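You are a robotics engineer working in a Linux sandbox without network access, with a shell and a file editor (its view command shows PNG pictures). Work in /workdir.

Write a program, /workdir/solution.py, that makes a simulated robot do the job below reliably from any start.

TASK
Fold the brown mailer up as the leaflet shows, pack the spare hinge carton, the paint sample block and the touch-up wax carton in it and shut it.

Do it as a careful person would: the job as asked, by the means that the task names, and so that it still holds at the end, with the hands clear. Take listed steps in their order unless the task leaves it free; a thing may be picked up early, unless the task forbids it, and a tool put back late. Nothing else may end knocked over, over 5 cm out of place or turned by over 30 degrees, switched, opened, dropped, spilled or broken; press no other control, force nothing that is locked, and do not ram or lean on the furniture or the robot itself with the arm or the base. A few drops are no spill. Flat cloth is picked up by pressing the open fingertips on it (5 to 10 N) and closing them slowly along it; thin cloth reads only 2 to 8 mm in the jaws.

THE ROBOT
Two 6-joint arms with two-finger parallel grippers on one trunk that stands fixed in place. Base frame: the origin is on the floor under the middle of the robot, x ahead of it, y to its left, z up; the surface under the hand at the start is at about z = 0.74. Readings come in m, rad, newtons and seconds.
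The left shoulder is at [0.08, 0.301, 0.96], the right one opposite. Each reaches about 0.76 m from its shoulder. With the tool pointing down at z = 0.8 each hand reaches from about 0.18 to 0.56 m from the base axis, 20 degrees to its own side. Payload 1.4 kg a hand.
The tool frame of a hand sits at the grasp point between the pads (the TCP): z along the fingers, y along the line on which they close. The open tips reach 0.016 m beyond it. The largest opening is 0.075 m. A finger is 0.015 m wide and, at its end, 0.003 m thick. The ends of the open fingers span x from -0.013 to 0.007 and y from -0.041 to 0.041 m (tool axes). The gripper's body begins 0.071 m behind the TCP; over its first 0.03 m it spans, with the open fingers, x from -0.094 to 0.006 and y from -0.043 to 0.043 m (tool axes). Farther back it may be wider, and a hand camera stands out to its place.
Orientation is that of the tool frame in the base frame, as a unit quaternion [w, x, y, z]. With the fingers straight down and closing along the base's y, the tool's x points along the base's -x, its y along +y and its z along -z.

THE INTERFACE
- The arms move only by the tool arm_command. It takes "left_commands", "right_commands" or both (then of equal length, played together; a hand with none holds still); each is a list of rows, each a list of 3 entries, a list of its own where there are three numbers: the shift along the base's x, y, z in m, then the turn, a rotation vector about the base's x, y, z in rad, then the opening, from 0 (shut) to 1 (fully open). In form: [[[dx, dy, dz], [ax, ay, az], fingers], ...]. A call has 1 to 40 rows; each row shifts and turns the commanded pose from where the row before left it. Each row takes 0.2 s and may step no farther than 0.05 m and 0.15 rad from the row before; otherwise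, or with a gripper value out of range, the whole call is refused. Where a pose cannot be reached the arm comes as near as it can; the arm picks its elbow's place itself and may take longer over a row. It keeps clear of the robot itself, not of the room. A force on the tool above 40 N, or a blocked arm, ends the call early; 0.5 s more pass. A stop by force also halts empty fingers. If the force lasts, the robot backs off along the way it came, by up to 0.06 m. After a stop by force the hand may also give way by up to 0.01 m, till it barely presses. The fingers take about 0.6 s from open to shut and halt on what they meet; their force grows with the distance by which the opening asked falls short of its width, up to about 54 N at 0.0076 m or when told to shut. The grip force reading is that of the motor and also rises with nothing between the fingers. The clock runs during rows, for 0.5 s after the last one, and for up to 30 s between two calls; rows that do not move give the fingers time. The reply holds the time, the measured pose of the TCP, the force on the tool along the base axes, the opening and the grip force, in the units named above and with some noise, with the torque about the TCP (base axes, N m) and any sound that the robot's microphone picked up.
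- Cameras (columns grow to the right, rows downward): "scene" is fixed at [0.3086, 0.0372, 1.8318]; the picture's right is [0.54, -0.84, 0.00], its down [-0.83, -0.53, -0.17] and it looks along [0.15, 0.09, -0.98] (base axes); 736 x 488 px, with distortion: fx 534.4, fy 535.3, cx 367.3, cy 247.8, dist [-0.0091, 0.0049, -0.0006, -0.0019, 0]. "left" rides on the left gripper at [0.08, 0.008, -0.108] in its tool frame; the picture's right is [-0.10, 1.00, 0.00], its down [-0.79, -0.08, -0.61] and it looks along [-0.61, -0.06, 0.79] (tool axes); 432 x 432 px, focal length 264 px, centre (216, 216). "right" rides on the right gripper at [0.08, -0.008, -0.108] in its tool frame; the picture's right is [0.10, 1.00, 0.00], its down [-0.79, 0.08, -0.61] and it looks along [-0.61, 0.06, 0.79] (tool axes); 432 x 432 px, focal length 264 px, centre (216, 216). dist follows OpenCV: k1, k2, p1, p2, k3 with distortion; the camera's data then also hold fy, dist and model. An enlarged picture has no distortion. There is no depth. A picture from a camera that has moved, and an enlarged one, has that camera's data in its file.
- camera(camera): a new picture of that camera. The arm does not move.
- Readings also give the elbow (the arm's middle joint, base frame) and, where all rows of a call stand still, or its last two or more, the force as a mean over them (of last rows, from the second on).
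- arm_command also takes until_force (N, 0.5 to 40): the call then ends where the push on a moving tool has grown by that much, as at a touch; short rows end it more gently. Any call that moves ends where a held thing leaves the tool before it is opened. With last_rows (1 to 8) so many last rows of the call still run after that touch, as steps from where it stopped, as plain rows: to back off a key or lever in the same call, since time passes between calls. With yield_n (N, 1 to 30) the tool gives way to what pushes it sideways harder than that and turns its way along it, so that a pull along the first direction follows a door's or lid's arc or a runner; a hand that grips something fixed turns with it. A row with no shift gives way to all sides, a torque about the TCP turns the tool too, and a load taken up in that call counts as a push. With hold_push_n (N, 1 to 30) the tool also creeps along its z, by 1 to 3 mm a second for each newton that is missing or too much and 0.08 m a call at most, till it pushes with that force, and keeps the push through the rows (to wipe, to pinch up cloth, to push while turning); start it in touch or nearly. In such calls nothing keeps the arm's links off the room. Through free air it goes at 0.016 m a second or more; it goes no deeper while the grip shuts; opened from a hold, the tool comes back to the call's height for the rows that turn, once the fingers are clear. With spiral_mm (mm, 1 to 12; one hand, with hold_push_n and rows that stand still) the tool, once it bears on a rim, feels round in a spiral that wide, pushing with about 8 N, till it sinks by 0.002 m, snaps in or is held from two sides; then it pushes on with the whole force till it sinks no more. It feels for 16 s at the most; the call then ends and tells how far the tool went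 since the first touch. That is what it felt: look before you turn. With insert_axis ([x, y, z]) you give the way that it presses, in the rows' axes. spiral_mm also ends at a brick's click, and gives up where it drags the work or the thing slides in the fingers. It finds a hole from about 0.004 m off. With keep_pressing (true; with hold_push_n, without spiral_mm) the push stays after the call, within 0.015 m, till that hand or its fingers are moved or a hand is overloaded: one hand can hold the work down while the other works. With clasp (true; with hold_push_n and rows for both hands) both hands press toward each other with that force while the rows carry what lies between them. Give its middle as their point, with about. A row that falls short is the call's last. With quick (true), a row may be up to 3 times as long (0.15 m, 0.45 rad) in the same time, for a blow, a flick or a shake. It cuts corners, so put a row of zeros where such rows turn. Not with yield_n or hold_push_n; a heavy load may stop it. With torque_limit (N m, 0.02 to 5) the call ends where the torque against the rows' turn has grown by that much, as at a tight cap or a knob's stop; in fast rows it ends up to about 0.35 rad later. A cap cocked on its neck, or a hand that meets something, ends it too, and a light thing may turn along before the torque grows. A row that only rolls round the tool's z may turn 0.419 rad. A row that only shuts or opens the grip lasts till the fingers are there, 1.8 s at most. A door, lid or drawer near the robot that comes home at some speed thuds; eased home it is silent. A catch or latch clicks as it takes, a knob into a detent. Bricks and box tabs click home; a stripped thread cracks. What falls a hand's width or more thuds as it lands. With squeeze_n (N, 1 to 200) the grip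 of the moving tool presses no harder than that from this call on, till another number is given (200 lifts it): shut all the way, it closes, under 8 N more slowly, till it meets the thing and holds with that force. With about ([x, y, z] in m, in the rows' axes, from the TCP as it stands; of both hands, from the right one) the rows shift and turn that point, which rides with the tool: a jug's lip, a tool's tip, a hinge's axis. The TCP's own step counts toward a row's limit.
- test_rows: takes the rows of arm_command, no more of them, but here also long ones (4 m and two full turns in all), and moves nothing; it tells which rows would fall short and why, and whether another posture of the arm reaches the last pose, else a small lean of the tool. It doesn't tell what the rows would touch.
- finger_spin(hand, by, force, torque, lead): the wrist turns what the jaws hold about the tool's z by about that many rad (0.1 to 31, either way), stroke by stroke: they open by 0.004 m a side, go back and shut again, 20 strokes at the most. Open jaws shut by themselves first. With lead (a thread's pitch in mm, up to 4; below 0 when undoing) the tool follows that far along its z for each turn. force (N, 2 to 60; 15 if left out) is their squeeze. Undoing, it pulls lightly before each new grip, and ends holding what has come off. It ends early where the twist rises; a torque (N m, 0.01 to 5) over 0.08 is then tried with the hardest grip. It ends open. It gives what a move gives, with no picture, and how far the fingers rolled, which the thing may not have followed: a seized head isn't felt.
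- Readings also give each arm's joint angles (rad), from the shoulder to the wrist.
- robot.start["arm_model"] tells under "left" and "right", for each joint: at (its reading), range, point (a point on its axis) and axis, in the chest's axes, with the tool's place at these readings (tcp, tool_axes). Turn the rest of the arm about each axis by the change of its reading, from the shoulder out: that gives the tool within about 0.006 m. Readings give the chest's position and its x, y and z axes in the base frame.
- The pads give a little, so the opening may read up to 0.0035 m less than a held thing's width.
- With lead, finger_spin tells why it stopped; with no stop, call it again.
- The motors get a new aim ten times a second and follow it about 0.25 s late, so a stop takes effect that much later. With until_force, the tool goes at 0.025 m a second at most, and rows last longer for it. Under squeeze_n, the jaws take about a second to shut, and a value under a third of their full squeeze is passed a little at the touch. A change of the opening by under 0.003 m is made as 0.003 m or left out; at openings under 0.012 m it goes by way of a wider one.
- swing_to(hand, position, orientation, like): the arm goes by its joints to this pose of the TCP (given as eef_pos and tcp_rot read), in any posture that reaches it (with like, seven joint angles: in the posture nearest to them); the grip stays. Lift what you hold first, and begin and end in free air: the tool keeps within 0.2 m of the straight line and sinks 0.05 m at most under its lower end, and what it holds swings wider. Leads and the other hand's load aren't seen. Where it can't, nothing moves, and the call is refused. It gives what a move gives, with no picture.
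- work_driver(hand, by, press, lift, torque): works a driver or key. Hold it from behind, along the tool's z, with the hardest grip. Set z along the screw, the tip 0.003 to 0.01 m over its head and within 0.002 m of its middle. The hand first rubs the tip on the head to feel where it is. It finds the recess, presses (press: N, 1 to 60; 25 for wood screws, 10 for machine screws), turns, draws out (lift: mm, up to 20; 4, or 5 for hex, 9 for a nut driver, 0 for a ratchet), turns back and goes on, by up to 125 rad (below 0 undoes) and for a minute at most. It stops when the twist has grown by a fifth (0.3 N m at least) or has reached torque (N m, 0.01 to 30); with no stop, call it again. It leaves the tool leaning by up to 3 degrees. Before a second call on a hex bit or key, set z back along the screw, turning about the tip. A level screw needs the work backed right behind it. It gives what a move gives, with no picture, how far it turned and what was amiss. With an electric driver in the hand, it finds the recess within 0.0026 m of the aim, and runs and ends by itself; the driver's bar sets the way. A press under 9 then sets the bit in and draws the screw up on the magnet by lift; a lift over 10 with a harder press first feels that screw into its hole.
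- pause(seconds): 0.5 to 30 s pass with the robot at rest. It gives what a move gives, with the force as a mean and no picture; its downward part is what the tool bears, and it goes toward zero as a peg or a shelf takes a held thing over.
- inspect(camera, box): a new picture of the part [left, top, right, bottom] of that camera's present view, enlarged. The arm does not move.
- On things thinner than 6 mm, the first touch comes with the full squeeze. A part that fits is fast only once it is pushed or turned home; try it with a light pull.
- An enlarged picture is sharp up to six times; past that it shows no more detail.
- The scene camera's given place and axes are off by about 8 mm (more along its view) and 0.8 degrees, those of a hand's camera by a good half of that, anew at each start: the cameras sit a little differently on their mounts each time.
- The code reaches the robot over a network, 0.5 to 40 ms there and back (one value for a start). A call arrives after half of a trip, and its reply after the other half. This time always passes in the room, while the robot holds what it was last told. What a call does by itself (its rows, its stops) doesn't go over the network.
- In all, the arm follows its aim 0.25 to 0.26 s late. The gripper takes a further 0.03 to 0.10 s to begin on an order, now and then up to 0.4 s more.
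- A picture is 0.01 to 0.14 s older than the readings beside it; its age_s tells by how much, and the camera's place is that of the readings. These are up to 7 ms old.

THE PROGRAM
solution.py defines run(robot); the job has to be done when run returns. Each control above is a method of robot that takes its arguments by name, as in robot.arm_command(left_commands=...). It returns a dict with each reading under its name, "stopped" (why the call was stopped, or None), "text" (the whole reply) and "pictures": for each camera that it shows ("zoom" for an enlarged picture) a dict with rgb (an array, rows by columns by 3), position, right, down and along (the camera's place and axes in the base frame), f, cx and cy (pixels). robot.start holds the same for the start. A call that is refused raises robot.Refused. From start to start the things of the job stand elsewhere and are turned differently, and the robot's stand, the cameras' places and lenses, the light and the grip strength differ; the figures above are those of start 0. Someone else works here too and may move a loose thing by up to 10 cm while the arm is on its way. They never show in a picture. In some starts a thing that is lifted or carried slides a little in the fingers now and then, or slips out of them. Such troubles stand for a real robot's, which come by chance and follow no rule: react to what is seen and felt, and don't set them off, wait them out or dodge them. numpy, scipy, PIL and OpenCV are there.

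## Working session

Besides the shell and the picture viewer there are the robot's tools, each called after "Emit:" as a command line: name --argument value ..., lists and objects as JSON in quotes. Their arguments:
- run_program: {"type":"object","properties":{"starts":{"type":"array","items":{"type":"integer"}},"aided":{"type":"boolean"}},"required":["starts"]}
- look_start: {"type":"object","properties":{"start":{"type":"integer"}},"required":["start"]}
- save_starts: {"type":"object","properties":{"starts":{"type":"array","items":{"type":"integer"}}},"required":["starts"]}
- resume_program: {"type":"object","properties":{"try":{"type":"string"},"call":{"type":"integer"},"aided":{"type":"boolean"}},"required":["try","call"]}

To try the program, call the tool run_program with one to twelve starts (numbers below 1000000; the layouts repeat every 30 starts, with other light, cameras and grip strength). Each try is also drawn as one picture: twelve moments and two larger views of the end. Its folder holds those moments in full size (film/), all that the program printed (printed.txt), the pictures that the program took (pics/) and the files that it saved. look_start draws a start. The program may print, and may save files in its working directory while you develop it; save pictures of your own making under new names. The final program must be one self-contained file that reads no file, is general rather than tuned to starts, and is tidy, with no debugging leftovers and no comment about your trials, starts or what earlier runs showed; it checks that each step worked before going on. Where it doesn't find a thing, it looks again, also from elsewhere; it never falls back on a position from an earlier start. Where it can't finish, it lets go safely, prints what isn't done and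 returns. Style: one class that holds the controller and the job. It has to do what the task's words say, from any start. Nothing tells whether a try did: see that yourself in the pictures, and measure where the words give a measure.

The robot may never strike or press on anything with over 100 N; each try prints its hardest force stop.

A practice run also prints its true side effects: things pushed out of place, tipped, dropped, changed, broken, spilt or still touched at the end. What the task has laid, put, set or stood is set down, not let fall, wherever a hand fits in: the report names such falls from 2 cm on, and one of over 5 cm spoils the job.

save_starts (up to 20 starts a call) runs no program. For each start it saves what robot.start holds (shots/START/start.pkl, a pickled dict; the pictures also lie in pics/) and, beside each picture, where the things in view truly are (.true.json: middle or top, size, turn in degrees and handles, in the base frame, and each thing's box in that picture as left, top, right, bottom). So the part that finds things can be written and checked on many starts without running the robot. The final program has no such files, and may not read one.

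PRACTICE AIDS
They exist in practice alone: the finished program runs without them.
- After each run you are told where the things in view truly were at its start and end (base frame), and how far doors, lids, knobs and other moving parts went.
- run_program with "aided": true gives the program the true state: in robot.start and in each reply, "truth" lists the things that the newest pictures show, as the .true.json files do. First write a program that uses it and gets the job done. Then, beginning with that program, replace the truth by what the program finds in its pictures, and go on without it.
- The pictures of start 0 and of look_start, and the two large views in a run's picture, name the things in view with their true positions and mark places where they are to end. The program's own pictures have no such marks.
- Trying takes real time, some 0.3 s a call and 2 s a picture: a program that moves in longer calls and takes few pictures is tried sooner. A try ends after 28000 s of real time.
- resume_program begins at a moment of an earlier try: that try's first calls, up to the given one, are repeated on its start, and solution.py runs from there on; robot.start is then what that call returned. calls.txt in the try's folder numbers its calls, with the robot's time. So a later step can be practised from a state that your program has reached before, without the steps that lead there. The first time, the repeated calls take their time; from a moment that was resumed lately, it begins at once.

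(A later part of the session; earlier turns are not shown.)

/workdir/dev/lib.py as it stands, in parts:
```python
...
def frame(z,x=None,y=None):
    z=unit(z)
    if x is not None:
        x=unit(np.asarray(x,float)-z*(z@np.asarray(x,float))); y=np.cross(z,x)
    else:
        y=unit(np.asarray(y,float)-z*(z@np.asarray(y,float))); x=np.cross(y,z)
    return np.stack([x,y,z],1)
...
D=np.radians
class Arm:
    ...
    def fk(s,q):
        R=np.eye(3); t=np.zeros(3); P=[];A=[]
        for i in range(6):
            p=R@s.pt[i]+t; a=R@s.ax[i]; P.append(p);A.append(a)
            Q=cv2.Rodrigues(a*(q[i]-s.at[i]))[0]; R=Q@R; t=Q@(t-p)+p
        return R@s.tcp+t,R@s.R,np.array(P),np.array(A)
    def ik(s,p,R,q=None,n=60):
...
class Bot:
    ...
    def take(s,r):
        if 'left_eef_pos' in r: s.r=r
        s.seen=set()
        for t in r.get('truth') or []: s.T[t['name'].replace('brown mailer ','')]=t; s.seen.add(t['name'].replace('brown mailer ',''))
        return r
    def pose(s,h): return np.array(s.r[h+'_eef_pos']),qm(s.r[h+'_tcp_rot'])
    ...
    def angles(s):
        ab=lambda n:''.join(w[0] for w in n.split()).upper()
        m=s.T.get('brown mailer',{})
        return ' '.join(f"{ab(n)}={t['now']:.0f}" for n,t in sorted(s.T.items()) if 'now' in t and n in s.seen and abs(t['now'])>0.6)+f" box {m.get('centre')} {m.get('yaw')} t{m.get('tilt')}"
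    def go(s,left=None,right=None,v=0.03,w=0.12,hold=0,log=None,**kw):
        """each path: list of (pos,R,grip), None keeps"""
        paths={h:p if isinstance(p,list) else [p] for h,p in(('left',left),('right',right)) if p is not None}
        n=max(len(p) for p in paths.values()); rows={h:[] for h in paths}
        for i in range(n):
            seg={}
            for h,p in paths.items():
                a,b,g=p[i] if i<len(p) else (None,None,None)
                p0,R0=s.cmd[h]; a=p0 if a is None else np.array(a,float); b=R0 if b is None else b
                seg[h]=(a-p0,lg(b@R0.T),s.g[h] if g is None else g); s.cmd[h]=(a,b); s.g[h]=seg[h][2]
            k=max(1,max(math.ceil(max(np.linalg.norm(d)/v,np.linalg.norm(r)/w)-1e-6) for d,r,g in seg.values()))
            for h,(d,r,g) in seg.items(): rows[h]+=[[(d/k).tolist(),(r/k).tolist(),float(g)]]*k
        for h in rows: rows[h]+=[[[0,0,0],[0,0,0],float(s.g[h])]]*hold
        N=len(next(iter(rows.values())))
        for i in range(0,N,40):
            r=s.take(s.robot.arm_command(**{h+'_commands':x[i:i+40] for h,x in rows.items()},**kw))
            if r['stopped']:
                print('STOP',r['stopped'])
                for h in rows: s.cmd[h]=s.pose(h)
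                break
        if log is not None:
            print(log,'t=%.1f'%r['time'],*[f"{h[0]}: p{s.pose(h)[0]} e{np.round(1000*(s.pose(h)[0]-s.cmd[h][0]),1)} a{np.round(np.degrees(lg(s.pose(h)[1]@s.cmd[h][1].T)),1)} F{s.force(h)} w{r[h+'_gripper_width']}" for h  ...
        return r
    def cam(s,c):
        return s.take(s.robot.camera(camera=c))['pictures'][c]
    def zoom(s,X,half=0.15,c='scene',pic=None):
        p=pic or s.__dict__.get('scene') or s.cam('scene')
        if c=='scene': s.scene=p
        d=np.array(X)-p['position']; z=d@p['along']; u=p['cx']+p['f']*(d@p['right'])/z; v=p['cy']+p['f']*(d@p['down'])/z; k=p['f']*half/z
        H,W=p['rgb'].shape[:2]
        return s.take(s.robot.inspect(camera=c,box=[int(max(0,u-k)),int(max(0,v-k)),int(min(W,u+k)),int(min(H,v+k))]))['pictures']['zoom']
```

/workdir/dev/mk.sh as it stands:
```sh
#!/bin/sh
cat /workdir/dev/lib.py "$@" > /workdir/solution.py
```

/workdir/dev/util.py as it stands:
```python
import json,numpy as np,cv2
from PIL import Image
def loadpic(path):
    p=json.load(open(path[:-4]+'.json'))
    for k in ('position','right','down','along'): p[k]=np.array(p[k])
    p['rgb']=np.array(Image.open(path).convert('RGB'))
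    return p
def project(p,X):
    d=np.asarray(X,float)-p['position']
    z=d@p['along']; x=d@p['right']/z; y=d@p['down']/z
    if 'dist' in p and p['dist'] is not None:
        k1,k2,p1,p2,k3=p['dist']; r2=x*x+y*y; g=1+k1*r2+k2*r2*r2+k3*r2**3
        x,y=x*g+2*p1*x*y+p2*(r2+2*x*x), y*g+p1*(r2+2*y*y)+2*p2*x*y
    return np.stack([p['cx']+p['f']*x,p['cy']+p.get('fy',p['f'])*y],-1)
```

Emit:
run_program --starts '[0]'

```text
start 0: the program ran to its end; ended at 25 s after 26 calls; force stops 0; side effects: none; picture: runs/005_start0/film.png
truly, at the start (base frame, m): brown mailer middle [0.43, 0.126, 0.741], turned -92.0 degrees; spare hinge carton middle [0.588, 0.294, 0.75], turned 22.0 degrees; brown mailer inside top [0.434, 0.126, 0.743], turned -92.0 degrees; paint sample block middle [0.302, 0.42, 0.748], turned -84.0 degrees; touch-up wax carton middle [0.298, -0.154, 0.749], turned -122.0 degrees; brown mailer right front ear middle [0.332, 0.002, 0.741], turned to -0.0 degrees (shut 90.0, open 0.0); brown mailer front wall middle [0.336, 0.13, 0.741], turned to 0.0 degrees (shut 90.0, open 0.0); brown mailer right outer wall middle [0.424, -0.01, 0.741], turned to 0.0 degrees (shut 90.0, open 0.0); brown mailer right wall top middle [0.423, -0.045, 0.741], turned to 0.0 degrees (shut 90.0, open 0.0); brown mailer right inner wall middle [0.422, -0.081, 0.741], turned to 0.0 degrees (shut 90.0, open 0.0); brown mailer left front ear middle [0.342, 0.257, 0.741], turned to -0.0 degrees (shut 90.0, open 0.0); brown mailer left wall top middle [0.436, 0.298, 0.741], turned to 0.0 degrees (shut 90.0, open 0.0); brown mailer left inner wall middle [0.438, 0.333, 0.741], turned to 0.0 degrees (shut 90.0, open 0.0); brown mailer left outer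 wall middle [0.435, 0.262, 0.741], turned to 0.0 degrees (shut 90.0, open 0.0); brown mailer right back ear middle [0.517, -0.005, 0.741], turned to 0.0 degrees (shut 90.0, open 0.0); brown mailer back wall middle [0.524, 0.123, 0.741], turned to -0.0 degrees (shut 90.0, open 0.0)
truly, at the end (base frame, m): brown mailer middle [0.43, 0.126, 0.741], turned -92.0 degrees; spare hinge carton middle [0.588, 0.294, 0.75], turned 22.0 degrees; brown mailer inside top [0.434, 0.126, 0.743], turned -92.0 degrees; paint sample block middle [0.302, 0.42, 0.748], turned -84.0 degrees; touch-up wax carton middle [0.298, -0.154, 0.749], turned -122.0 degrees; brown mailer right back ear middle [0.517, -0.005, 0.741], turned to 0.0 degrees (shut 90.0, open 0.0); brown mailer right inner wall middle [0.422, -0.081, 0.741], turned to 0.0 degrees (shut 90.0, open 0.0); brown mailer right wall top middle [0.423, -0.045, 0.741], turned to 0.0 degrees (shut 90.0, open 0.0); brown mailer right outer wall middle [0.424, -0.01, 0.741], turned to 0.0 degrees (shut 90.0, open 0.0); brown mailer right lid wing middle [0.612, 0.003, 0.741], turned to 0.0 degrees (shut 90.0, open 0.0); brown mailer left inner wall middle [0.438, 0.333, 0.741], turned to 0.0 degrees (shut 90.0, open 0.0); brown mailer left front ear middle [0.342, 0.257, 0.741], turned to -0.0 degrees (shut 90.0, open 0.0); brown mailer left wall top middle [0.436, 0.298, 0.741], turned to 0.0 degrees (shut 90.0, open 0.0); brown mailer left outer wall middle [0.435, 0.262, 0.741], turned to 0.0 degrees (shut 90.0, open 0.0); brown mailer right front ear middle [0.332, 0.002, 0.741], turned to -0.0 degrees (shut 90.0, open 0.0); brown mailer back wall middle [0.524, 0.123, 0.741], turned to -0.0 degrees (shut 90.0, open 0.0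)
truly, parts that move: brown mailer right front ear turns from 90 (shut) to 0 (open) degrees: -0 at the start, -0 to -0 on the way, -0 at the end; brown mailer front wall turns from 90 (shut) to 0 (open) degrees: 0 at the start, 0 to 0 on the way, 0 at the end; brown mailer right outer wall turns from 90 (shut) to 0 (open) degrees: 0 at the start, 0 to 0 on the way, 0 at the end; brown mailer right wall top turns from 90 (shut) to 0 (open) degrees: 0 at the start, 0 to 0 on the way, 0 at the end; brown mailer right inner wall turns from 90 (shut) to 0 (open) degrees: 0 at the start, 0 to 0 on the way, 0 at the end; brown mailer left front ear turns from 90 (shut) to 0 (open) degrees: -0 at the start, -0 to -0 on the way, -0 at the end; brown mailer left wall top turns from 90 (shut) to 0 (open) degrees: 0 at the start, 0 to 0 on the way, 0 at the end; brown mailer left inner wall turns from 90 (shut) to 0 (open) degrees: 0 at the start, 0 to 0 on the way, 0 at the end
0.6 -0.5 -0.2] F[-1.4  1.3  0.4] w0.075 r: p[ 0.3006 -0.2999  0.8987] e[0.6 0.1 2.7] a[-0.6  0.2 -0.5] F[2.7 0.2 1.8] w0.075 
s t=7.2 l: p[0.3024 0.3032 0.9015] e[-3.6  3.2  1.5] a[ 0.6  0.  -0.1] F[-2.4  0.4 -1. ] w0.075 r: p[ 0.3008 -0.3001  0.8975] e[ 0.8 -0.1  3.5] a[-0.6  0.  -0.5] F[ 1.5 -0.6  1.3] w0.075 
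s t=7.9 l: p[0.3032 0.3027 0.9005] e[-4.8  2.7  0.5] a[ 0.6  0.2 -0.2] F[-2.8  1.  -0.2] w0.075 r: p[ 0.3016 -0.2999  0.896 ] e[1.6 0.1 4. ] a[-0.6 -0.2 -0.5] F[0.7 0.9 1.6] w0.075 
s t=8.7 l: p[0.3035 0.3027 0.9008] e[-2.5  2.7  0.8] a[ 0.6  0.1 -0.2] F[-1.3  0.6 -0.9] w0.075 r: p[ 0.3019 -0.2999  0.8959] e[1.9 0.1 1.9] a[-0.6 -0.3 -0.5] F[-0.5  0.   0.7] w0.075 
s t=9.4 l: p[0.3036 0.3028 0.901 ] e[-0.4  2.8  1. ] a[ 0.6  0.1 -0.2] F[-0.5 -0.3  0.3] w0.075 r: p[ 0.3017 -0.2999  0.896 ] e[1.7 0.1 0. ] a[-0.6 -0.2 -0.5] F[ 0.1  0.4 -0.3] w0.075 
s t=10.2 l: p[0.3036 0.3026 0.9015] e[1.6 2.6 1.5] a[ 0.6  0.  -0.2] F[0.6 0.6 1.4] w0.075 r: p[ 0.3015 -0.3     0.896 ] e[ 1.5  0.  -2. ] a[-0.6 -0.2 -0.5] F[ 0.   1.  -0.4] w0.075 
s t=10.9 l: p[0.3011 0.3027 0.9   ] e[1.1 2.7 0. ] a[ 0.6  0.5 -0.2] F[2.9 0.1 0. ] w0.075 r: p[ 0.3008 -0.3001  0.8964] e[ 0.8 -0.1 -3.6] a[-0.6 -0.1 -0.5] F[ 0.3  0.5 -0.4] w0.075 
p t=16.8 r: p[ 0.518  -0.1031  0.9944] e[-2.  -3.1 -5.6] a[0.  1.3 0.2] F[-1.9 -2.4  0.9] w0.075 
p t=18.8 r: p[ 0.5185 -0.1036  0.9952] e[-1.5 -3.6 -4.8] a[ 0.   1.2 -0.2] F[-2.4 -1.9  0. ] w0.0 
p t=22.8 r: p[ 0.521  -0.0978  1.0073] e[1.  2.2 7.3] a[-0.4 -0.3 -0.2] F[0.8 0.1 2.1] w0.0 
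p t=24.7 r: p[ 0.5212 -0.0978  1.0072] e[1.2 2.2 7.2] a[-0.2 -0.6 -0.2] F[0.5 0.3 2.1] w0.0745 
time: 24.7
left_eef_pos: [0.2979, 0.45, 1.0016]
left_tcp_rot: [0.003, -0.002, 1.0, 0.006]
left_wrist_force: [-2.1, -3.3, -1.7]
left_mean force: [-2.74, -1.74, -1.67]
left_wrist_torque: [0.07, -0.04, 0.01]
left_gripper_width: 0.075
left_grasp_force: 0.1
left_joint angles: [-0.483, 0.175, 0.0, 1.548, 1.408, 1.58, -0.482]
left_elbow: [0.1181, 0.3309, 1.2201]
right_eef_pos: [0.5212, -0.0978, 1.0072]
right_tcp_rot: [0.504, 0.497, 0.497, 0.501]
right_wrist_force: [0.5, 0.3, 2.1]
right_mean force: [0.22, 0.42, 2.06]
right_wrist_torque: [-0.07, 0.02, -0.03]
right_gripper_width: 0.0745
right_grasp_force: 0.1
right_joint angles: [0.494, 0.353, 0.0, 2.395, -1.189, 2.066, 1.56]
right_elbow: [0.1582, -0.2468, 1.2081]
right joints allow a turn about the tool's z of: [0.349, -3.491]
chest position: [0.0001, 0.0001, 0.96]
chest axes: [[1.0, 0.0, 0.0], [0.0, 1.0, 0.0], [0.0, 0.0, 1.0]]
```

```bash
cd /workdir; head -6 runs/005_start0/printed.txt; cat > dev/mont.py <<'EOF'
import sys,glob
from PIL import Image,ImageDraw
# mont.py run pattern [cols] [width] [first] [last]
run=sorted(glob.glob('/workdir/runs/%03d_*'%int(sys.argv[1].split('_')[0])+(sys.argv[1].split('_')[1] if '_' in sys.argv[1] else '')))[0]
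pats=sys.argv[2].split(',')
fs=sorted(f for p in pats for f in glob.glob(f'{run}/pics/*{p}*.png') if not f.split('/')[-1].startswith('000'))
cols=int(sys.argv[3]) if len(sys.argv)>3 else 3
w=int(sys.argv[4]) if len(sys.argv)>4 else 480
if len(sys.argv)>5: fs=fs[int(sys.argv[5]):int(sys.argv[6]) if len(sys.argv)>6 else None]
ims=[Image.open(f).convert('RGB') for f in fs]
ims=[im.crop(((im.width-im.height)//2,0,(im.width+im.height)//2,im.height)) if 'zoom' in f else im for im,f in zip(ims,fs)]
ims=[im.resize((w,w*im.height//im.width),Image.LANCZOS) for im in ims]
h=max(im.height for im in ims)
W=Image.new('RGB',(w*cols,h*((len(ims)+cols-1)//cols)))
for i,(im,f) in enumerate(zip(ims,fs)):
    im=im.point(lambda v:min(255,int(255*(v/200)**0.85)))
    ImageDraw.Draw(im).text((3,3),f.split('/')[-1][:-4],fill=(255,255,0)); W.paste(im,((i%cols)*w,(i//cols)*h))
W.save('/tmp/a.png'); print(len(fs),W.size)
EOF
python3 dev/mont.py 5 zoom,right 4 400
```

```text
a t=2.8 l: p[0.3011 0.3035 0.9066] e[1.1 3.5 6.6] a[ 0.6 -0.5 -0.3] F[-0.3  1.2  1.1] w0.075 r: p[ 0.2994 -0.2975  0.9019] e[-0.6  2.5  1.9] a[-0.7  0.7 -1.7] F[ 2.7 -0.4  0.6] w0.075 
z t=3.5 l: p[0.3037 0.3035 0.9059] e[3.7 3.5 5.9] a[ 0.6 -1.1 -0.2] F[0.1 0.4 1. ] w0.075 r: p[ 0.3003 -0.2999  0.9011] e[0.3 0.1 1.1] a[-0.6  0.3 -0.3] F[2.6 0.7 0.8] w0.075 
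z t=4.2 l: p[0.3036 0.3035 0.9058] e[3.6 3.5 5.8] a[ 0.6 -1.  -0.2] F[0.3 0.8 0.7] w0.075 r: p[ 0.3003 -0.2999  0.9011] e[0.3 0.1 1.1] a[-0.6  0.3 -0.3] F[2.3 0.1 1.8] w0.075 
z t=5.0 l: p[0.3035 0.3035 0.9057] e[3.5 3.5 5.7] a[ 0.6 -1.  -0.2] F[0.6 0.  0.9] w0.075 r: p[ 0.3002 -0.2999  0.901 ] e[0.2 0.1 1. ] a[-0.6  0.3 -0.3] F[3.3 0.3 1.1] w0.075 
s t=5.7 l: p[0.3032 0.3035 0.9048] e[1.2 3.5 4.8] a[ 0.6 -0.9 -0.2] F[-0.5 -0.4  1.5] w0.075 r: p[ 0.3007 -0.2997  0.9001] e[0.7 0.3 2.1] a[-0.6  0.3 -0.5] F[1.8 0.4 1.1] w0.075 
s t=6.5 l: p[0.3026 0.3032 0.9034] e[-1.4  3.2  3.4] a[ 0.6 -0.5 -0.2] F[-1.4  1.3  0.4] w0.075 r: p[ 0.3006 -0.2999  0.8987] e[0.6 0.1 2.7] a[-0.6  0.2 -0.5] F[2.7 0.2 1.8] w0.075 
8 (1600, 800)
```

View /tmp/a.png

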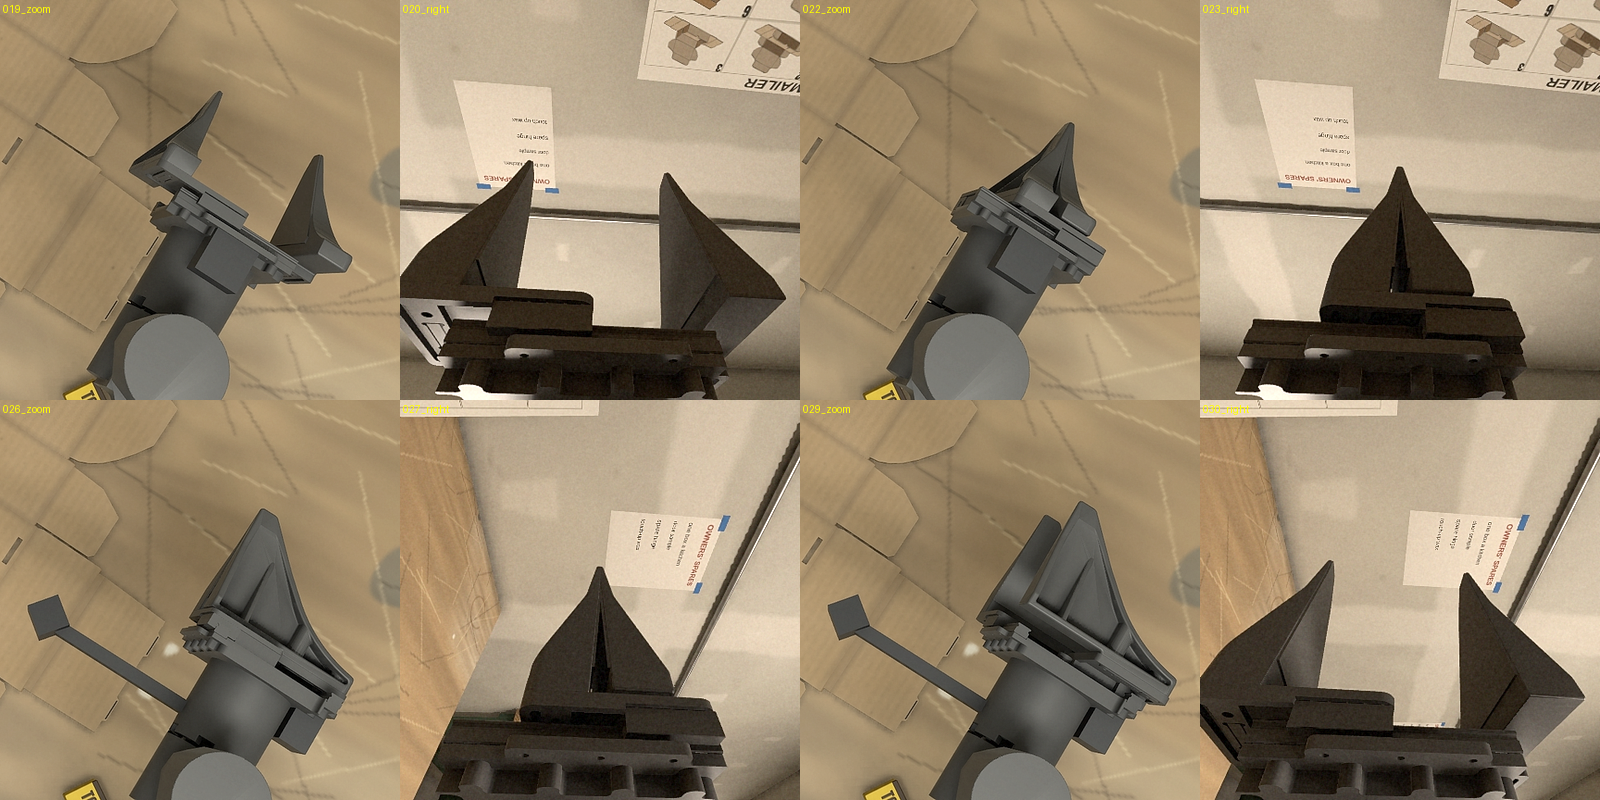

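```bash
cd /workdir; python3 -c "
import sys; sys.path.insert(0,'dev')
from util import *
from lib import *
out=[]
for f,P,R,ax in (('019',[0.518,-0.1031,0.9944],frame([1,0,0],x=[0,0,-1]),1),('022',[0.518,-0.1031,0.9944],frame([1,0,0],x=[0,0,-1]),1),('026',[0.521,-0.0978,1.0073],frame([1,0,0],x=[0,1,0]),0)):
    p=loadpic(f'runs/005_start0/pics/{f}_zoom.png')
    s=2200
    a,z=np.meshgrid((np.arange(530)-265)/s,0.03-np.arange(520)/s)
    X=np.array(P)+[-0.02,-0.012,0]+a[...,None]*R[:,ax]+z[...,None]*R[:,2]
    m=project(p,X).astype(np.float32)
    im=cv2.remap(p['rgb'],m[...,0],m[...,1],cv2.INTER_CUBIC)
    im=np.clip(im*1.6,0,255).astype(np.uint8)
    for k in np.arange(-0.1,0.11,0.02):
        cv2.line(im,(int(265+k*s),0),(int(265+k*s),520),(255,255,0) if abs(k)<1e-6 else (120,120,60))
    for k in np.arange(-0.2,0.03,0.02):
        cv2.line(im,(0,int((0.03-k)*s)),(530,int((0.03-k)*s)),(255,255,0) if abs(k)<1e-6 else (120,120,60))
    out.append(im)
Image.fromarray(np.hstack(out)).save('/tmp/a.png')
"
```

```text
(no output)
```

View /tmp/a.png

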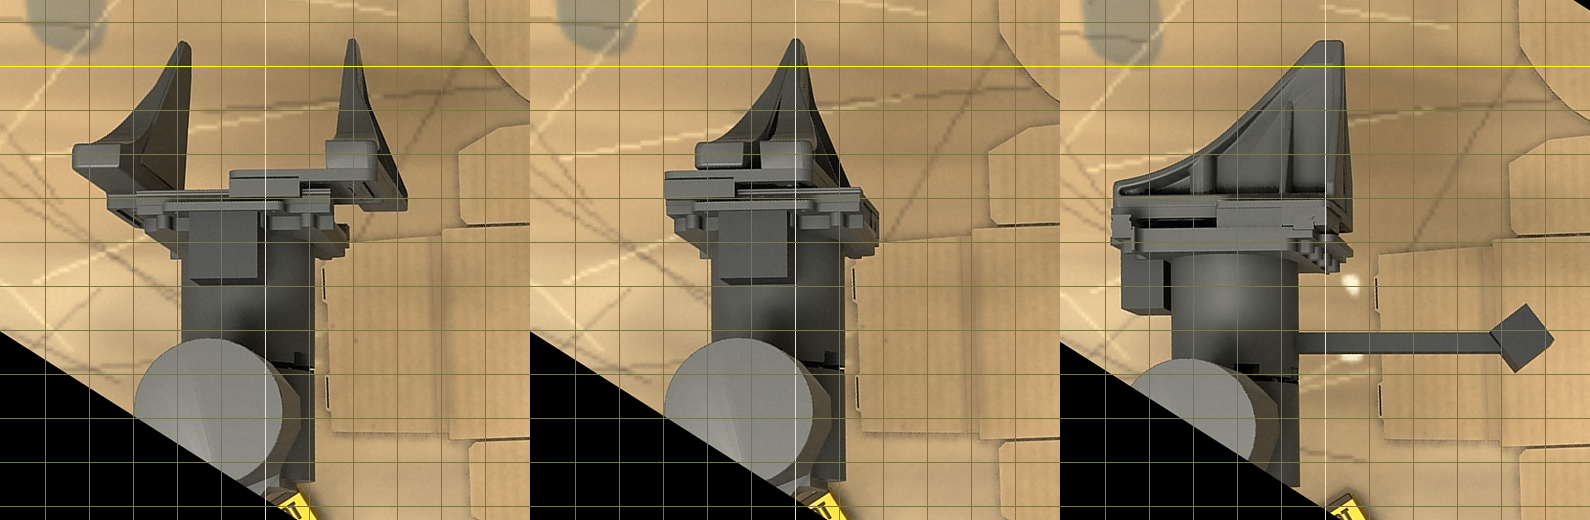

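```bash
cd /workdir; cat > dev/e2.py <<'EOF'
def run(robot):
    b=Bot(robot)
    a=D(-92.2); U=np.array([np.cos(a),np.sin(a),0]); V=np.array([-np.sin(a),np.cos(a),0]); Z=np.array([0,0,1.]); C=np.array([0.43,0.126,0.74])
    P=lambda u,v,z: C+u*U+v*V+z*Z
    tip=lambda p,R: p-0.016*R[:,2]
    RL=frame(-Z+0.5*U,x=-V)
    RR=frame(-Z+0.4*V,y=V)
    b.go(left=(tip(P(-0.06,0.03,0.06),RL),RL,0),right=(tip(P(0.05,-0.15,0.06),RR),RR,0),log='a')
    for z in (0.02,0.01,0.005,0,-0.005,-0.01):
        b.go(left=(tip(P(-0.06,0.03,z),RL),RL,0),right=(tip(P(0.05,-0.15,max(z,-0.002)),RR),RR,0),hold=2,log='z%.3f'%z)
    b.zoom(P(0,-0.05,0),0.15); b.cam('right')
    b.go(right=(tip(P(0.05,-0.122,-0.002),RR),RR,0),v=0.005,log='in')
    b.zoom(P(0,-0.05,0),0.15); b.cam('right')
    for th,r in ((10,0.058),(20,0.056),(35,0.054),(60,0.052),(90,0.052)):
        b.go(right=(tip(P(0.05,-0.0615-r*np.cos(D(th)),r*np.sin(D(th))),RR),RR,0),v=0.005,log='th%d'%th)
        if th in(20,90): b.zoom(P(0,-0.05,0),0.15); b.cam('right'); print(b.angles())
    b.go(right=(tip(P(0.05,-0.14,0.06),RR),RR,0),v=0.01,log='back')
    b.zoom(P(0,-0.05,0),0.15); b.cam('right');print(b.angles())
    for i in range(3):
        b.take(robot.pause(seconds=5)); print(b.angles())
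    b.cam('right');print(b.angles())
EOF
dev/mk.sh dev/e2.py
```

```text
(no output)
```

Emit:
run_program --starts '[0]' --aided true

```text
start 0: the program ran to its end; ended at 37 s after 29 calls; force stops 0; side effects: none; picture: runs/006_start0/film.png
truly, at the start (base frame, m): brown mailer middle [0.43, 0.126, 0.741], turned -92.0 degrees; spare hinge carton middle [0.588, 0.294, 0.75], turned 22.0 degrees; brown mailer inside top [0.434, 0.126, 0.743], turned -92.0 degrees; paint sample block middle [0.302, 0.42, 0.748], turned -84.0 degrees; touch-up wax carton middle [0.298, -0.154, 0.749], turned -122.0 degrees; brown mailer right front ear middle [0.332, 0.002, 0.741], turned to -0.0 degrees (shut 90.0, open 0.0); brown mailer front wall middle [0.336, 0.13, 0.741], turned to 0.0 degrees (shut 90.0, open 0.0); brown mailer right outer wall middle [0.424, -0.01, 0.741], turned to 0.0 degrees (shut 90.0, open 0.0); brown mailer right wall top middle [0.423, -0.045, 0.741], turned to 0.0 degrees (shut 90.0, open 0.0); brown mailer right inner wall middle [0.422, -0.081, 0.741], turned to 0.0 degrees (shut 90.0, open 0.0); brown mailer left front ear middle [0.342, 0.257, 0.741], turned to -0.0 degrees (shut 90.0, open 0.0); brown mailer left wall top middle [0.436, 0.298, 0.741], turned to 0.0 degrees (shut 90.0, open 0.0); brown mailer left inner wall middle [0.438, 0.333, 0.741], turned to 0.0 degrees (shut 90.0, open 0.0); brown mailer left outer wall middle [0.435, 0.262, 0.741], turned to 0.0 degrees (shut 90.0, open 0.0); brown mailer right back ear middle [0.517, -0.005, 0.741], turned to 0.0 degrees (shut 90.0, open 0.0); brown mailer back wall middle [0.524, 0.123, 0.741], turned to -0.0 degrees (shut 90.0, open 0.0)
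truly, at the end (base frame, m): brown mailer middle [0.43, 0.126, 0.741], turned -92.0 degrees; spare hinge carton middle [0.588, 0.294, 0.75], turned 22.0 degrees; brown mailer inside top [0.434, 0.126, 0.743], turned -92.0 degrees; paint sample block middle [0.302, 0.42, 0.748], turned -84.0 degrees; touch-up wax carton middle [0.298, -0.154, 0.749], turned -122.0 degrees; brown mailer left outer wall middle [0.435, 0.262, 0.741], turned to 0.0 degrees (shut 90.0, open 0.0); brown mailer left wall top middle [0.436, 0.298, 0.741], turned to 0.0 degrees (shut 90.0, open 0.0); brown mailer left front ear middle [0.342, 0.257, 0.741], turned to -0.0 degrees (shut 90.0, open 0.0); brown mailer left inner wall middle [0.438, 0.333, 0.741], turned to 0.0 degrees (shut 90.0, open 0.0); brown mailer right front ear middle [0.332, 0.002, 0.741], turned to -0.0 degrees (shut 90.0, open 0.0); brown mailer left back ear middle [0.527, 0.25, 0.741], turned to 0.0 degrees (shut 90.0, open 0.0); brown mailer front wall middle [0.336, 0.13, 0.741], turned to 0.0 degrees (shut 90.0, open 0.0); brown mailer back wall middle [0.524, 0.123, 0.741], turned to -0.0 degrees (shut 90.0, open 0.0); brown mailer right outer wall middle [0.424, -0.01, 0.741], turned to 0.0 degrees (shut 90.0, open 0.0); brown mailer right wall top middle [0.423, -0.045, 0.741], turned to 0.0 degrees (shut 90.0, open 0.0); brown mailer left lid wing middle [0.621, 0.235, 0.741], turned to 0.0 degrees (shut 90.0, open 0.0)
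truly, parts that move: brown mailer right front ear turns from 90 (shut) to 0 (open) degrees: -0 at the start, -0 to -0 on the way, -0 at the end; brown mailer front wall turns from 90 (shut) to 0 (open) degrees: 0 at the start, 0 to 0 on the way, 0 at the end; brown mailer right outer wall turns from 90 (shut) to 0 (open) degrees: 0 at the start, 0 to 0 on the way, 0 at the end; brown mailer right wall top turns from 90 (shut) to 0 (open) degrees: 0 at the start, 0 to 0 on the way, 0 at the end; brown mailer right inner wall turns from 90 (shut) to 0 (open) degrees: 0 at the start, 0 to 0 on the way, 0 at the end; brown mailer left front ear turns from 90 (shut) to 0 (open) degrees: -0 at the start, -0 to -0 on the way, -0 at the end; brown mailer left wall top turns from 90 (shut) to 0 (open) degrees: 0 at the start, 0 to 0 on the way, 0 at the end; brown mailer left inner wall turns from 90 (shut) to 0 (open) degrees: 0 at the start, 0 to 0 on the way, 0 at the end
376] e[-41.9  40.2  63.3] a[ 8.6 -1.5  0.5] F[0.1 0.3 0.8] w0.0 r: p[0.2725 0.0564 0.8279] e[  0.2 -25.6  53. ] a[-4.7  5.7 31.2] F[0.3 0.2 1.8] w0.0  box [0.43, 0.126, 0.741] -92.0 t0
z0.010 t=5.0 l: p[0.4218 0.2321 0.8297] e[-40.8  40.1  65.4] a[ 8.6 -1.8  0.5] F[0.  0.3 1.1] w0.0 r: p[0.2735 0.0585 0.8202] e[  1.2 -23.5  55.3] a[-4.6  5.5 31.2] F[1.2 0.7 2.5] w0.0  box [0.43, 0.126, 0.741] -92.0 t0
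z0.005 t=6.2 l: p[0.423  0.232  0.8245] e[-39.6  40.   65.2] a[ 8.6 -1.9  0.5] F[-0.8  0.9  1. ] w0.0 r: p[0.2742 0.0579 0.8147] e[  1.9 -24.1  54.8] a[-4.6  5.5 31.1] F[0.2 0.9 1.7] w0.0  box [0.43, 0.126, 0.741] -92.0 t0
z0.000 t=7.3 l: p[0.4233 0.2321 0.8189] e[-39.3  40.1  64.6] a[ 8.6 -1.9  0.5] F[-0.1  0.1  1.6] w0.0 r: p[0.2745 0.0586 0.8105] e[  2.2 -23.4  55.6] a[-4.6  5.3 31.1] F[0.2 0.2 3.1] w0.0  box [0.43, 0.126, 0.741] -92.0 t0
z-0.005 t=8.5 l: p[0.4228 0.2318 0.8148] e[-39.8  39.8  65.5] a[ 8.6 -1.9  0.5] F[ 0.  -0.7  1.4] w0.0 r: p[0.275  0.0589 0.8087] e[  2.7 -23.1  55.8] a[-4.5  5.3 31.1] F[ 0.5 -0.2  1. ] w0.0  box [0.43, 0.126, 0.741] -92.0 t0
z-0.010 t=9.6 l: p[0.4233 0.2321 0.8097] e[-39.3  40.1  65.4] a[ 8.6 -1.9  0.5] F[-0.4  1.   1.4] w0.0 r: p[0.275  0.0588 0.8086] e[  2.7 -23.2  55.7] a[-4.6  5.4 31.1] F[ 0.2 -0.2  1.4] w0.0  box [0.43, 0.126, 0.741] -92.0 t0
in t=11.5 r: p[0.2969 0.0511 0.8002] e[ -3.3 -29.8  47.3] a[-5.5  5.7 30.2] F[-2.2 -2.1  0.9] w0.0  box [0.43, 0.126, 0.741] -92.0 t0
th10 t=12.7 r: p[0.301  0.0521 0.8056] e[ -2.6 -28.7  40.7] a[-5.6  5.8 30.4] F[-1.4 -1.5 -0.4] w0.0  box [0.43, 0.126, 0.741] -92.0 t0
th20 t=13.8 r: p[0.3038 0.0496 0.8091] e[ -4.3 -31.   35.1] a[-6.1  6.4 30.3] F[-1.  -0.7 -0.7] w0.0  box [0.43, 0.126, 0.741] -92.0 t0
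 box [0.43, 0.126, 0.741] -92.0 t0
th35 t=15.0 r: p[0.3132 0.0481 0.8176] e[ -3.3 -32.2  31.8] a[-6.5  6.4 30.2] F[-0.6  0.5 -2.2] w0.0  box [0.43, 0.126, 0.741] -92.0 t0
th60 t=16.6 r: p[0.332  0.0498 0.8353] e[ -2.7 -29.8  35.4] a[-6.2  5.9 30.3] F[-1.7 -1.  -1.5] w0.0  box [0.43, 0.126, 0.741] -92.0 t0
th90 t=18.3 r: p[0.3606 0.0511 0.8555] e[ -0.1 -27.5  48.6] a[-5.2  4.8 30.2] F[-3.  -3.7 -0.6] w0.0  box [0.43, 0.126, 0.741] -92.0 t0
 box [0.43, 0.126, 0.741] -92.0 t0
back t=20.5 r: p[0.2823 0.0543 0.8526] e[  0.1 -27.3  37.7] a[-6.1  7.2 31.5] F[ 1.8  4.  -0.3] w0.0  box [0.43, 0.126, 0.741] -92.0 t0
 box [0.43, 0.126, 0.741] -92.0 t0
 box [0.43, 0.126, 0.741] -92.0 t0
 box [0.43, 0.126, 0.741] -92.0 t0
 box [0.43, 0.126, 0.741] -92.0 t0
 box [0.43, 0.126, 0.741] -92.0 t0
```

```bash
cd /workdir; cat runs/006_start0/printed.txt; python3 dev/mont.py 6 zoom,right 4 400
```

```text
a t=2.6 l: p[0.4102 0.2361 0.8716] e[-52.4  44.1  57.3] a[9.4 0.1 0. ] F[-3.9  0.9 -0.8] w0.0 r: p[0.2704 0.0538 0.8616] e[ -1.9 -28.2  46.7] a[-5.7  6.6 32.2] F[1.8 1.2 0.5] w0.0  box [0.43, 0.126, 0.741] -92.0 t0
z0.020 t=3.9 l: p[0.4207 0.2322 0.8376] e[-41.9  40.2  63.3] a[ 8.6 -1.5  0.5] F[0.1 0.3 0.8] w0.0 r: p[0.2725 0.0564 0.8279] e[  0.2 -25.6  53. ] a[-4.7  5.7 31.2] F[0.3 0.2 1.8] w0.0  box [0.43, 0.126, 0.741] -92.0 t0
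z0.010 t=5.0 l: p[0.4218 0.2321 0.8297] e[-40.8  40.1  65.4] a[ 8.6 -1.8  0.5] F[0.  0.3 1.1] w0.0 r: p[0.2735 0.0585 0.8202] e[  1.2 -23.5  55.3] a[-4.6  5.5 31.2] F[1.2 0.7 2.5] w0.0  box [0.43, 0.126, 0.741] -92.0 t0
z0.005 t=6.2 l: p[0.423  0.232  0.8245] e[-39.6  40.   65.2] a[ 8.6 -1.9  0.5] F[-0.8  0.9  1. ] w0.0 r: p[0.2742 0.0579 0.8147] e[  1.9 -24.1  54.8] a[-4.6  5.5 31.1] F[0.2 0.9 1.7] w0.0  box [0.43, 0.126, 0.741] -92.0 t0
z0.000 t=7.3 l: p[0.4233 0.2321 0.8189] e[-39.3  40.1  64.6] a[ 8.6 -1.9  0.5] F[-0.1  0.1  1.6] w0.0 r: p[0.2745 0.0586 0.8105] e[  2.2 -23.4  55.6] a[-4.6  5.3 31.1] F[0.2 0.2 3.1] w0.0  box [0.43, 0.126, 0.741] -92.0 t0
z-0.005 t=8.5 l: p[0.4228 0.2318 0.8148] e[-39.8  39.8  65.5] a[ 8.6 -1.9  0.5] F[ 0.  -0.7  1.4] w0.0 r: p[0.275  0.0589 0.8087] e[  2.7 -23.1  55.8] a[-4.5  5.3 31.1] F[ 0.5 -0.2  1. ] w0.0  box [0.43, 0.126, 0.741] -92.0 t0
z-0.010 t=9.6 l: p[0.4233 0.2321 0.8097] e[-39.3  40.1  65.4] a[ 8.6 -1.9  0.5] F[-0.4  1.   1.4] w0.0 r: p[0.275  0.0588 0.8086] e[  2.7 -23.2  55.7] a[-4.6  5.4 31.1] F[ 0.2 -0.2  1.4] w0.0  box [0.43, 0.126, 0.741] -92.0 t0
in t=11.5 r: p[0.2969 0.0511 0.8002] e[ -3.3 -29.8  47.3] a[-5.5  5.7 30.2] F[-2.2 -2.1  0.9] w0.0  box [0.43, 0.126, 0.741] -92.0 t0
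th10 t=12.7 r: p[0.301  0.0521 0.8056] e[ -2.6 -28.7  40.7] a[-5.6  5.8 30.4] F[-1.4 -1.5 -0.4] w0.0  box [0.43, 0.126, 0.741] -92.0 t0
th20 t=13.8 r: p[0.3038 0.0496 0.8091] e[ -4.3 -31.   35.1] a[-6.1  6.4 30.3] F[-1.  -0.7 -0.7] w0.0  box [0.43, 0.126, 0.741] -92.0 t0
 box [0.43, 0.126, 0.741] -92.0 t0
th35 t=15.0 r: p[0.3132 0.0481 0.8176] e[ -3.3 -32.2  31.8] a[-6.5  6.4 30.2] F[-0.6  0.5 -2.2] w0.0  box [0.43, 0.126, 0.741] -92.0 t0
th60 t=16.6 r: p[0.332  0.0498 0.8353] e[ -2.7 -29.8  35.4] a[-6.2  5.9 30.3] F[-1.7 -1.  -1.5] w0.0  box [0.43, 0.126, 0.741] -92.0 t0
th90 t=18.3 r: p[0.3606 0.0511 0.8555] e[ -0.1 -27.5  48.6] a[-5.2  4.8 30.2] F[-3.  -3.7 -0.6] w0.0  box [0.43, 0.126, 0.741] -92.0 t0
 box [0.43, 0.126, 0.741] -92.0 t0
back t=20.5 r: p[0.2823 0.0543 0.8526] e[  0.1 -27.3  37.7] a[-6.1  7.2 31.5] F[ 1.8  4.  -0.3] w0.0  box [0.43, 0.126, 0.741] -92.0 t0
 box [0.43, 0.126, 0.741] -92.0 t0
 box [0.43, 0.126, 0.741] -92.0 t0
 box [0.43, 0.126, 0.741] -92.0 t0
 box [0.43, 0.126, 0.741] -92.0 t0
 box [0.43, 0.126, 0.741] -92.0 t0
11 (1600, 1200)
```

View /tmp/a.png

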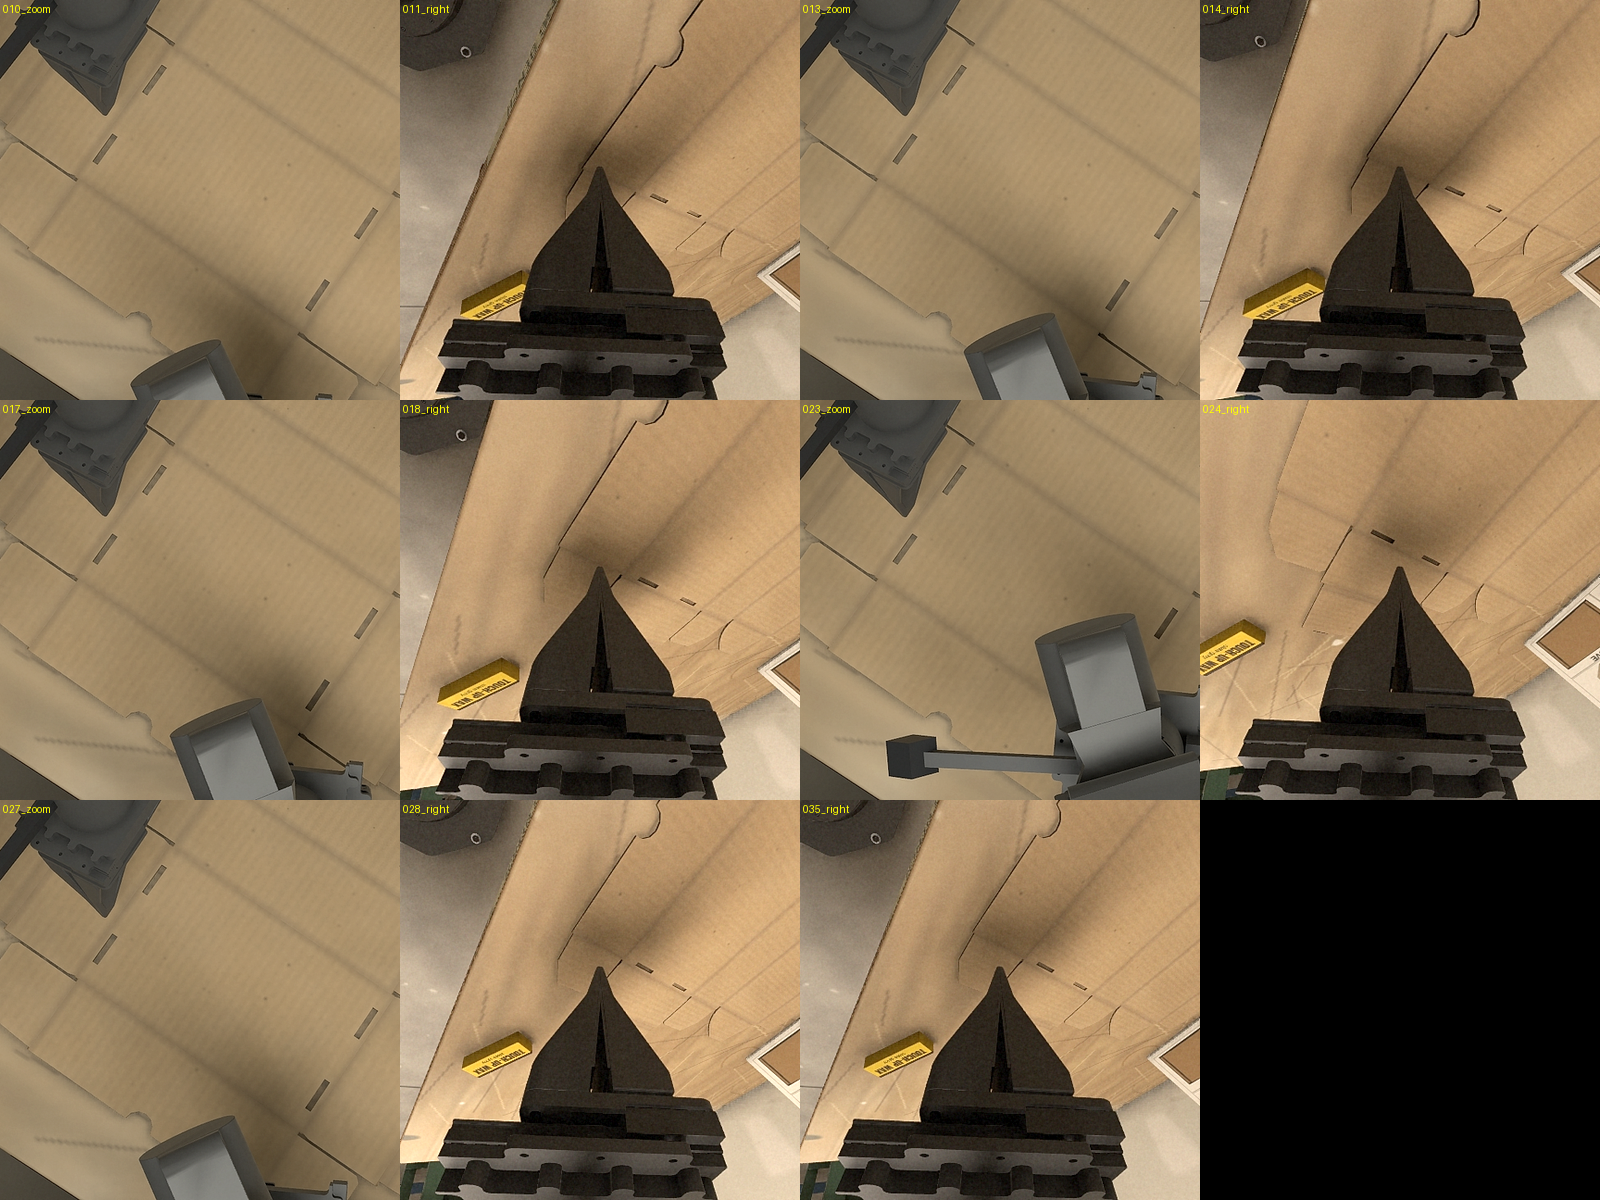

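```bash
cd /workdir; cat > dev/e3.py <<'EOF'
def run(robot):
    b=Bot(robot)
    a=D(-92.2); U=np.array([np.cos(a),np.sin(a),0]); V=np.array([-np.sin(a),np.cos(a),0]); Z=np.array([0,0,1.]); C=np.array([0.43,0.126,0.74])
    P=lambda u,v,z: C+u*U+v*V+z*Z
    tip=lambda p,R: p-0.016*R[:,2]
    RL=frame(-Z+0.5*U,x=-V)
    RR=frame(-Z+0.4*V,y=V)
    r=b.go(left=(tip(P(-0.06,0.03,0.06),RL),RL,0),right=(tip(P(0.05,-0.15,0.06),RR),RR,0),log='a')
    print({k:v for k,v in r.items() if k not in('truth','pictures','text') and not k.startswith(('left_','right_','chest'))})
    for h in('left','right'):
        A=Arm(robot.start['arm_model'][h]); print(A.ik(*b.cmd[h]))
        q=np.array(r[h+'_joint angles'])[A.idx]; print(q,A.fk(q)[0],b.pose(h)[0])
EOF
dev/mk.sh dev/e3.py
```

```text
(no output)
```

Emit:
run_program --starts '[0]'

```text
start 0: the program ran to its end; ended at 3 s after 1 calls; force stops 0; side effects: none; picture: runs/007_start0/film.png
truly, at the start (base frame, m): brown mailer middle [0.43, 0.126, 0.741], turned -92.0 degrees; spare hinge carton middle [0.588, 0.294, 0.75], turned 22.0 degrees; brown mailer inside top [0.434, 0.126, 0.743], turned -92.0 degrees; paint sample block middle [0.302, 0.42, 0.748], turned -84.0 degrees; touch-up wax carton middle [0.298, -0.154, 0.749], turned -122.0 degrees; brown mailer right front ear middle [0.332, 0.002, 0.741], turned to -0.0 degrees (shut 90.0, open 0.0); brown mailer front wall middle [0.336, 0.13, 0.741], turned to 0.0 degrees (shut 90.0, open 0.0); brown mailer right outer wall middle [0.424, -0.01, 0.741], turned to 0.0 degrees (shut 90.0, open 0.0); brown mailer right wall top middle [0.423, -0.045, 0.741], turned to 0.0 degrees (shut 90.0, open 0.0); brown mailer right inner wall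 middle [0.422, -0.081, 0.741], turned to 0.0 degrees (shut 90.0, open 0.0); brown mailer left front ear middle [0.342, 0.257, 0.741], turned to -0.0 degrees (shut 90.0, open 0.0); brown mailer left wall top middle [0.436, 0.298, 0.741], turned to 0.0 degrees (shut 90.0, open 0.0); brown mailer left inner wall middle [0.438, 0.333, 0.741], turned to 0.0 degrees (shut 90.0, open 0.0); brown mailer left outer wall middle [0.435, 0.262, 0.741], turned to 0.0 degrees (shut 90.0, open 0.0); brown mailer right back ear middle [0.517, -0.005, 0.741], turned to 0.0 degrees (shut 90.0, open 0.0); brown mailer back wall middle [0.524, 0.123, 0.741], turned to -0.0 degrees (shut 90.0, open 0.0)
truly, at the end (base frame, m): brown mailer middle [0.43, 0.126, 0.741], turned -92.0 degrees; spare hinge carton middle [0.588, 0.294, 0.75], turned 22.0 degrees; brown mailer inside top [0.434, 0.126, 0.743], turned -92.0 degrees; paint sample block middle [0.302, 0.42, 0.748], turned -84.0 degrees; touch-up wax carton middle [0.298, -0.154, 0.749], turned -122.0 degrees; brown mailer left outer wall middle [0.435, 0.262, 0.741], turned to 0.0 degrees (shut 90.0, open 0.0); brown mailer right front ear middle [0.332, 0.002, 0.741], turned to -0.0 degrees (shut 90.0, open 0.0); brown mailer left wall top middle [0.436, 0.298, 0.741], turned to 0.0 degrees (shut 90.0, open 0.0); brown mailer left front ear middle [0.342, 0.257, 0.741], turned to -0.0 degrees (shut 90.0, open 0.0); brown mailer front wall middle [0.336, 0.13, 0.741], turned to 0.0 degrees (shut 90.0, open 0.0); brown mailer left inner wall middle [0.438, 0.333, 0.741], turned to 0.0 degrees (shut 90.0, open 0.0); brown mailer left back ear middle [0.527, 0.25, 0.741], turned to 0.0 degrees (shut 90.0, open 0.0); brown mailer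 right outer wall middle [0.424, -0.01, 0.741], turned to 0.0 degrees (shut 90.0, open 0.0); brown mailer back wall middle [0.524, 0.123, 0.741], turned to -0.0 degrees (shut 90.0, open 0.0); brown mailer right wall top middle [0.423, -0.045, 0.741], turned to 0.0 degrees (shut 90.0, open 0.0); brown mailer right inner wall middle [0.422, -0.081, 0.741], turned to 0.0 degrees (shut 90.0, open 0.0)
truly, parts that move: brown mailer right front ear turns from 90 (shut) to 0 (open) degrees: -0 at the start, -0 to -0 on the way, -0 at the end; brown mailer front wall turns from 90 (shut) to 0 (open) degrees: 0 at the start, 0 to 0 on the way, 0 at the end; brown mailer right outer wall turns from 90 (shut) to 0 (open) degrees: 0 at the start, 0 to 0 on the way, 0 at the end; brown mailer right wall top turns from 90 (shut) to 0 (open) degrees: 0 at the start, 0 to 0 on the way, 0 at the end; brown mailer right inner wall turns from 90 (shut) to 0 (open) degrees: 0 at the start, 0 to 0 on the way, 0 at the end; brown mailer left front ear turns from 90 (shut) to 0 (open) degrees: -0 at the start, -0 to -0 on the way, -0 at the end; brown mailer left wall top turns from 90 (shut) to 0 (open) degrees: 0 at the start, 0 to 0 on the way, 0 at the end; brown mailer left inner wall turns from 90 (shut) to 0 (open) degrees: 0 at the start, 0 to 0 on the way, 0 at the end
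a t=2.6 l: p[0.4102 0.2361 0.8716] e[-52.4  44.1  57.3] a[9.4 0.1 0. ] F[-3.9  0.9 -0.8] w0.0 r: p[0.2704 0.0538 0.8616] e[ -1.9 -28.2  46.7] a[-5.7  6.6 32.2] F[1.8 1.2 0.5] w0.0 
{'stopped': None, 'time': 2.6, 'right hand out of reach, approached as far as the arm can': 'row 10 (row 10: joint 6 at its end (1 is at the shoulder); short by 0.007 m and 0.087 rad)', "left joints allow a turn about the tool's z of": [2.094, -2.094], "right joints allow a turn about the tool's z of": [0.0, -4.189]}
(array([0.0786, 0.8429, 1.3702, 0.9085, 1.1076, 0.045 ]), np.float64(2.6080257434922806e-05))
[0.042 0.555 1.58  1.014 1.272 0.005] [0.4102 0.236  0.8716] [0.4102 0.2361 0.8716]
(array([1.1394, 0.5079, 1.9237, 0.5571, 1.9204, 2.0595]), np.float64(0.13549943629540762))
[1.009 0.38  1.868 0.705 1.744 2.026] [0.2704 0.0536 0.8617] [0.2704 0.0538 0.8616]
```

```bash
cd /workdir; python3 - <<'EOF'
s=open('dev/lib.py').read()
s=s.replace("""            if r['stopped']:
                print('STOP',r['stopped'])
""","""            odd={k:x for k,x in r.items() if isinstance(x,str) and k not in('text','stopped')}
            if odd: print('NOTE',odd)
            if r['stopped'] or any('reach' in k for k in odd):
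                print('STOP',r['stopped'])
""")
open('dev/lib.py','w').write(s)
s=open('dev/e2.py').read()
s=s.replace("y=V)","y=-V)")
open('dev/e2.py','w').write(s)
EOF
dev/mk.sh dev/e2.py
```

```text
(no output)
```

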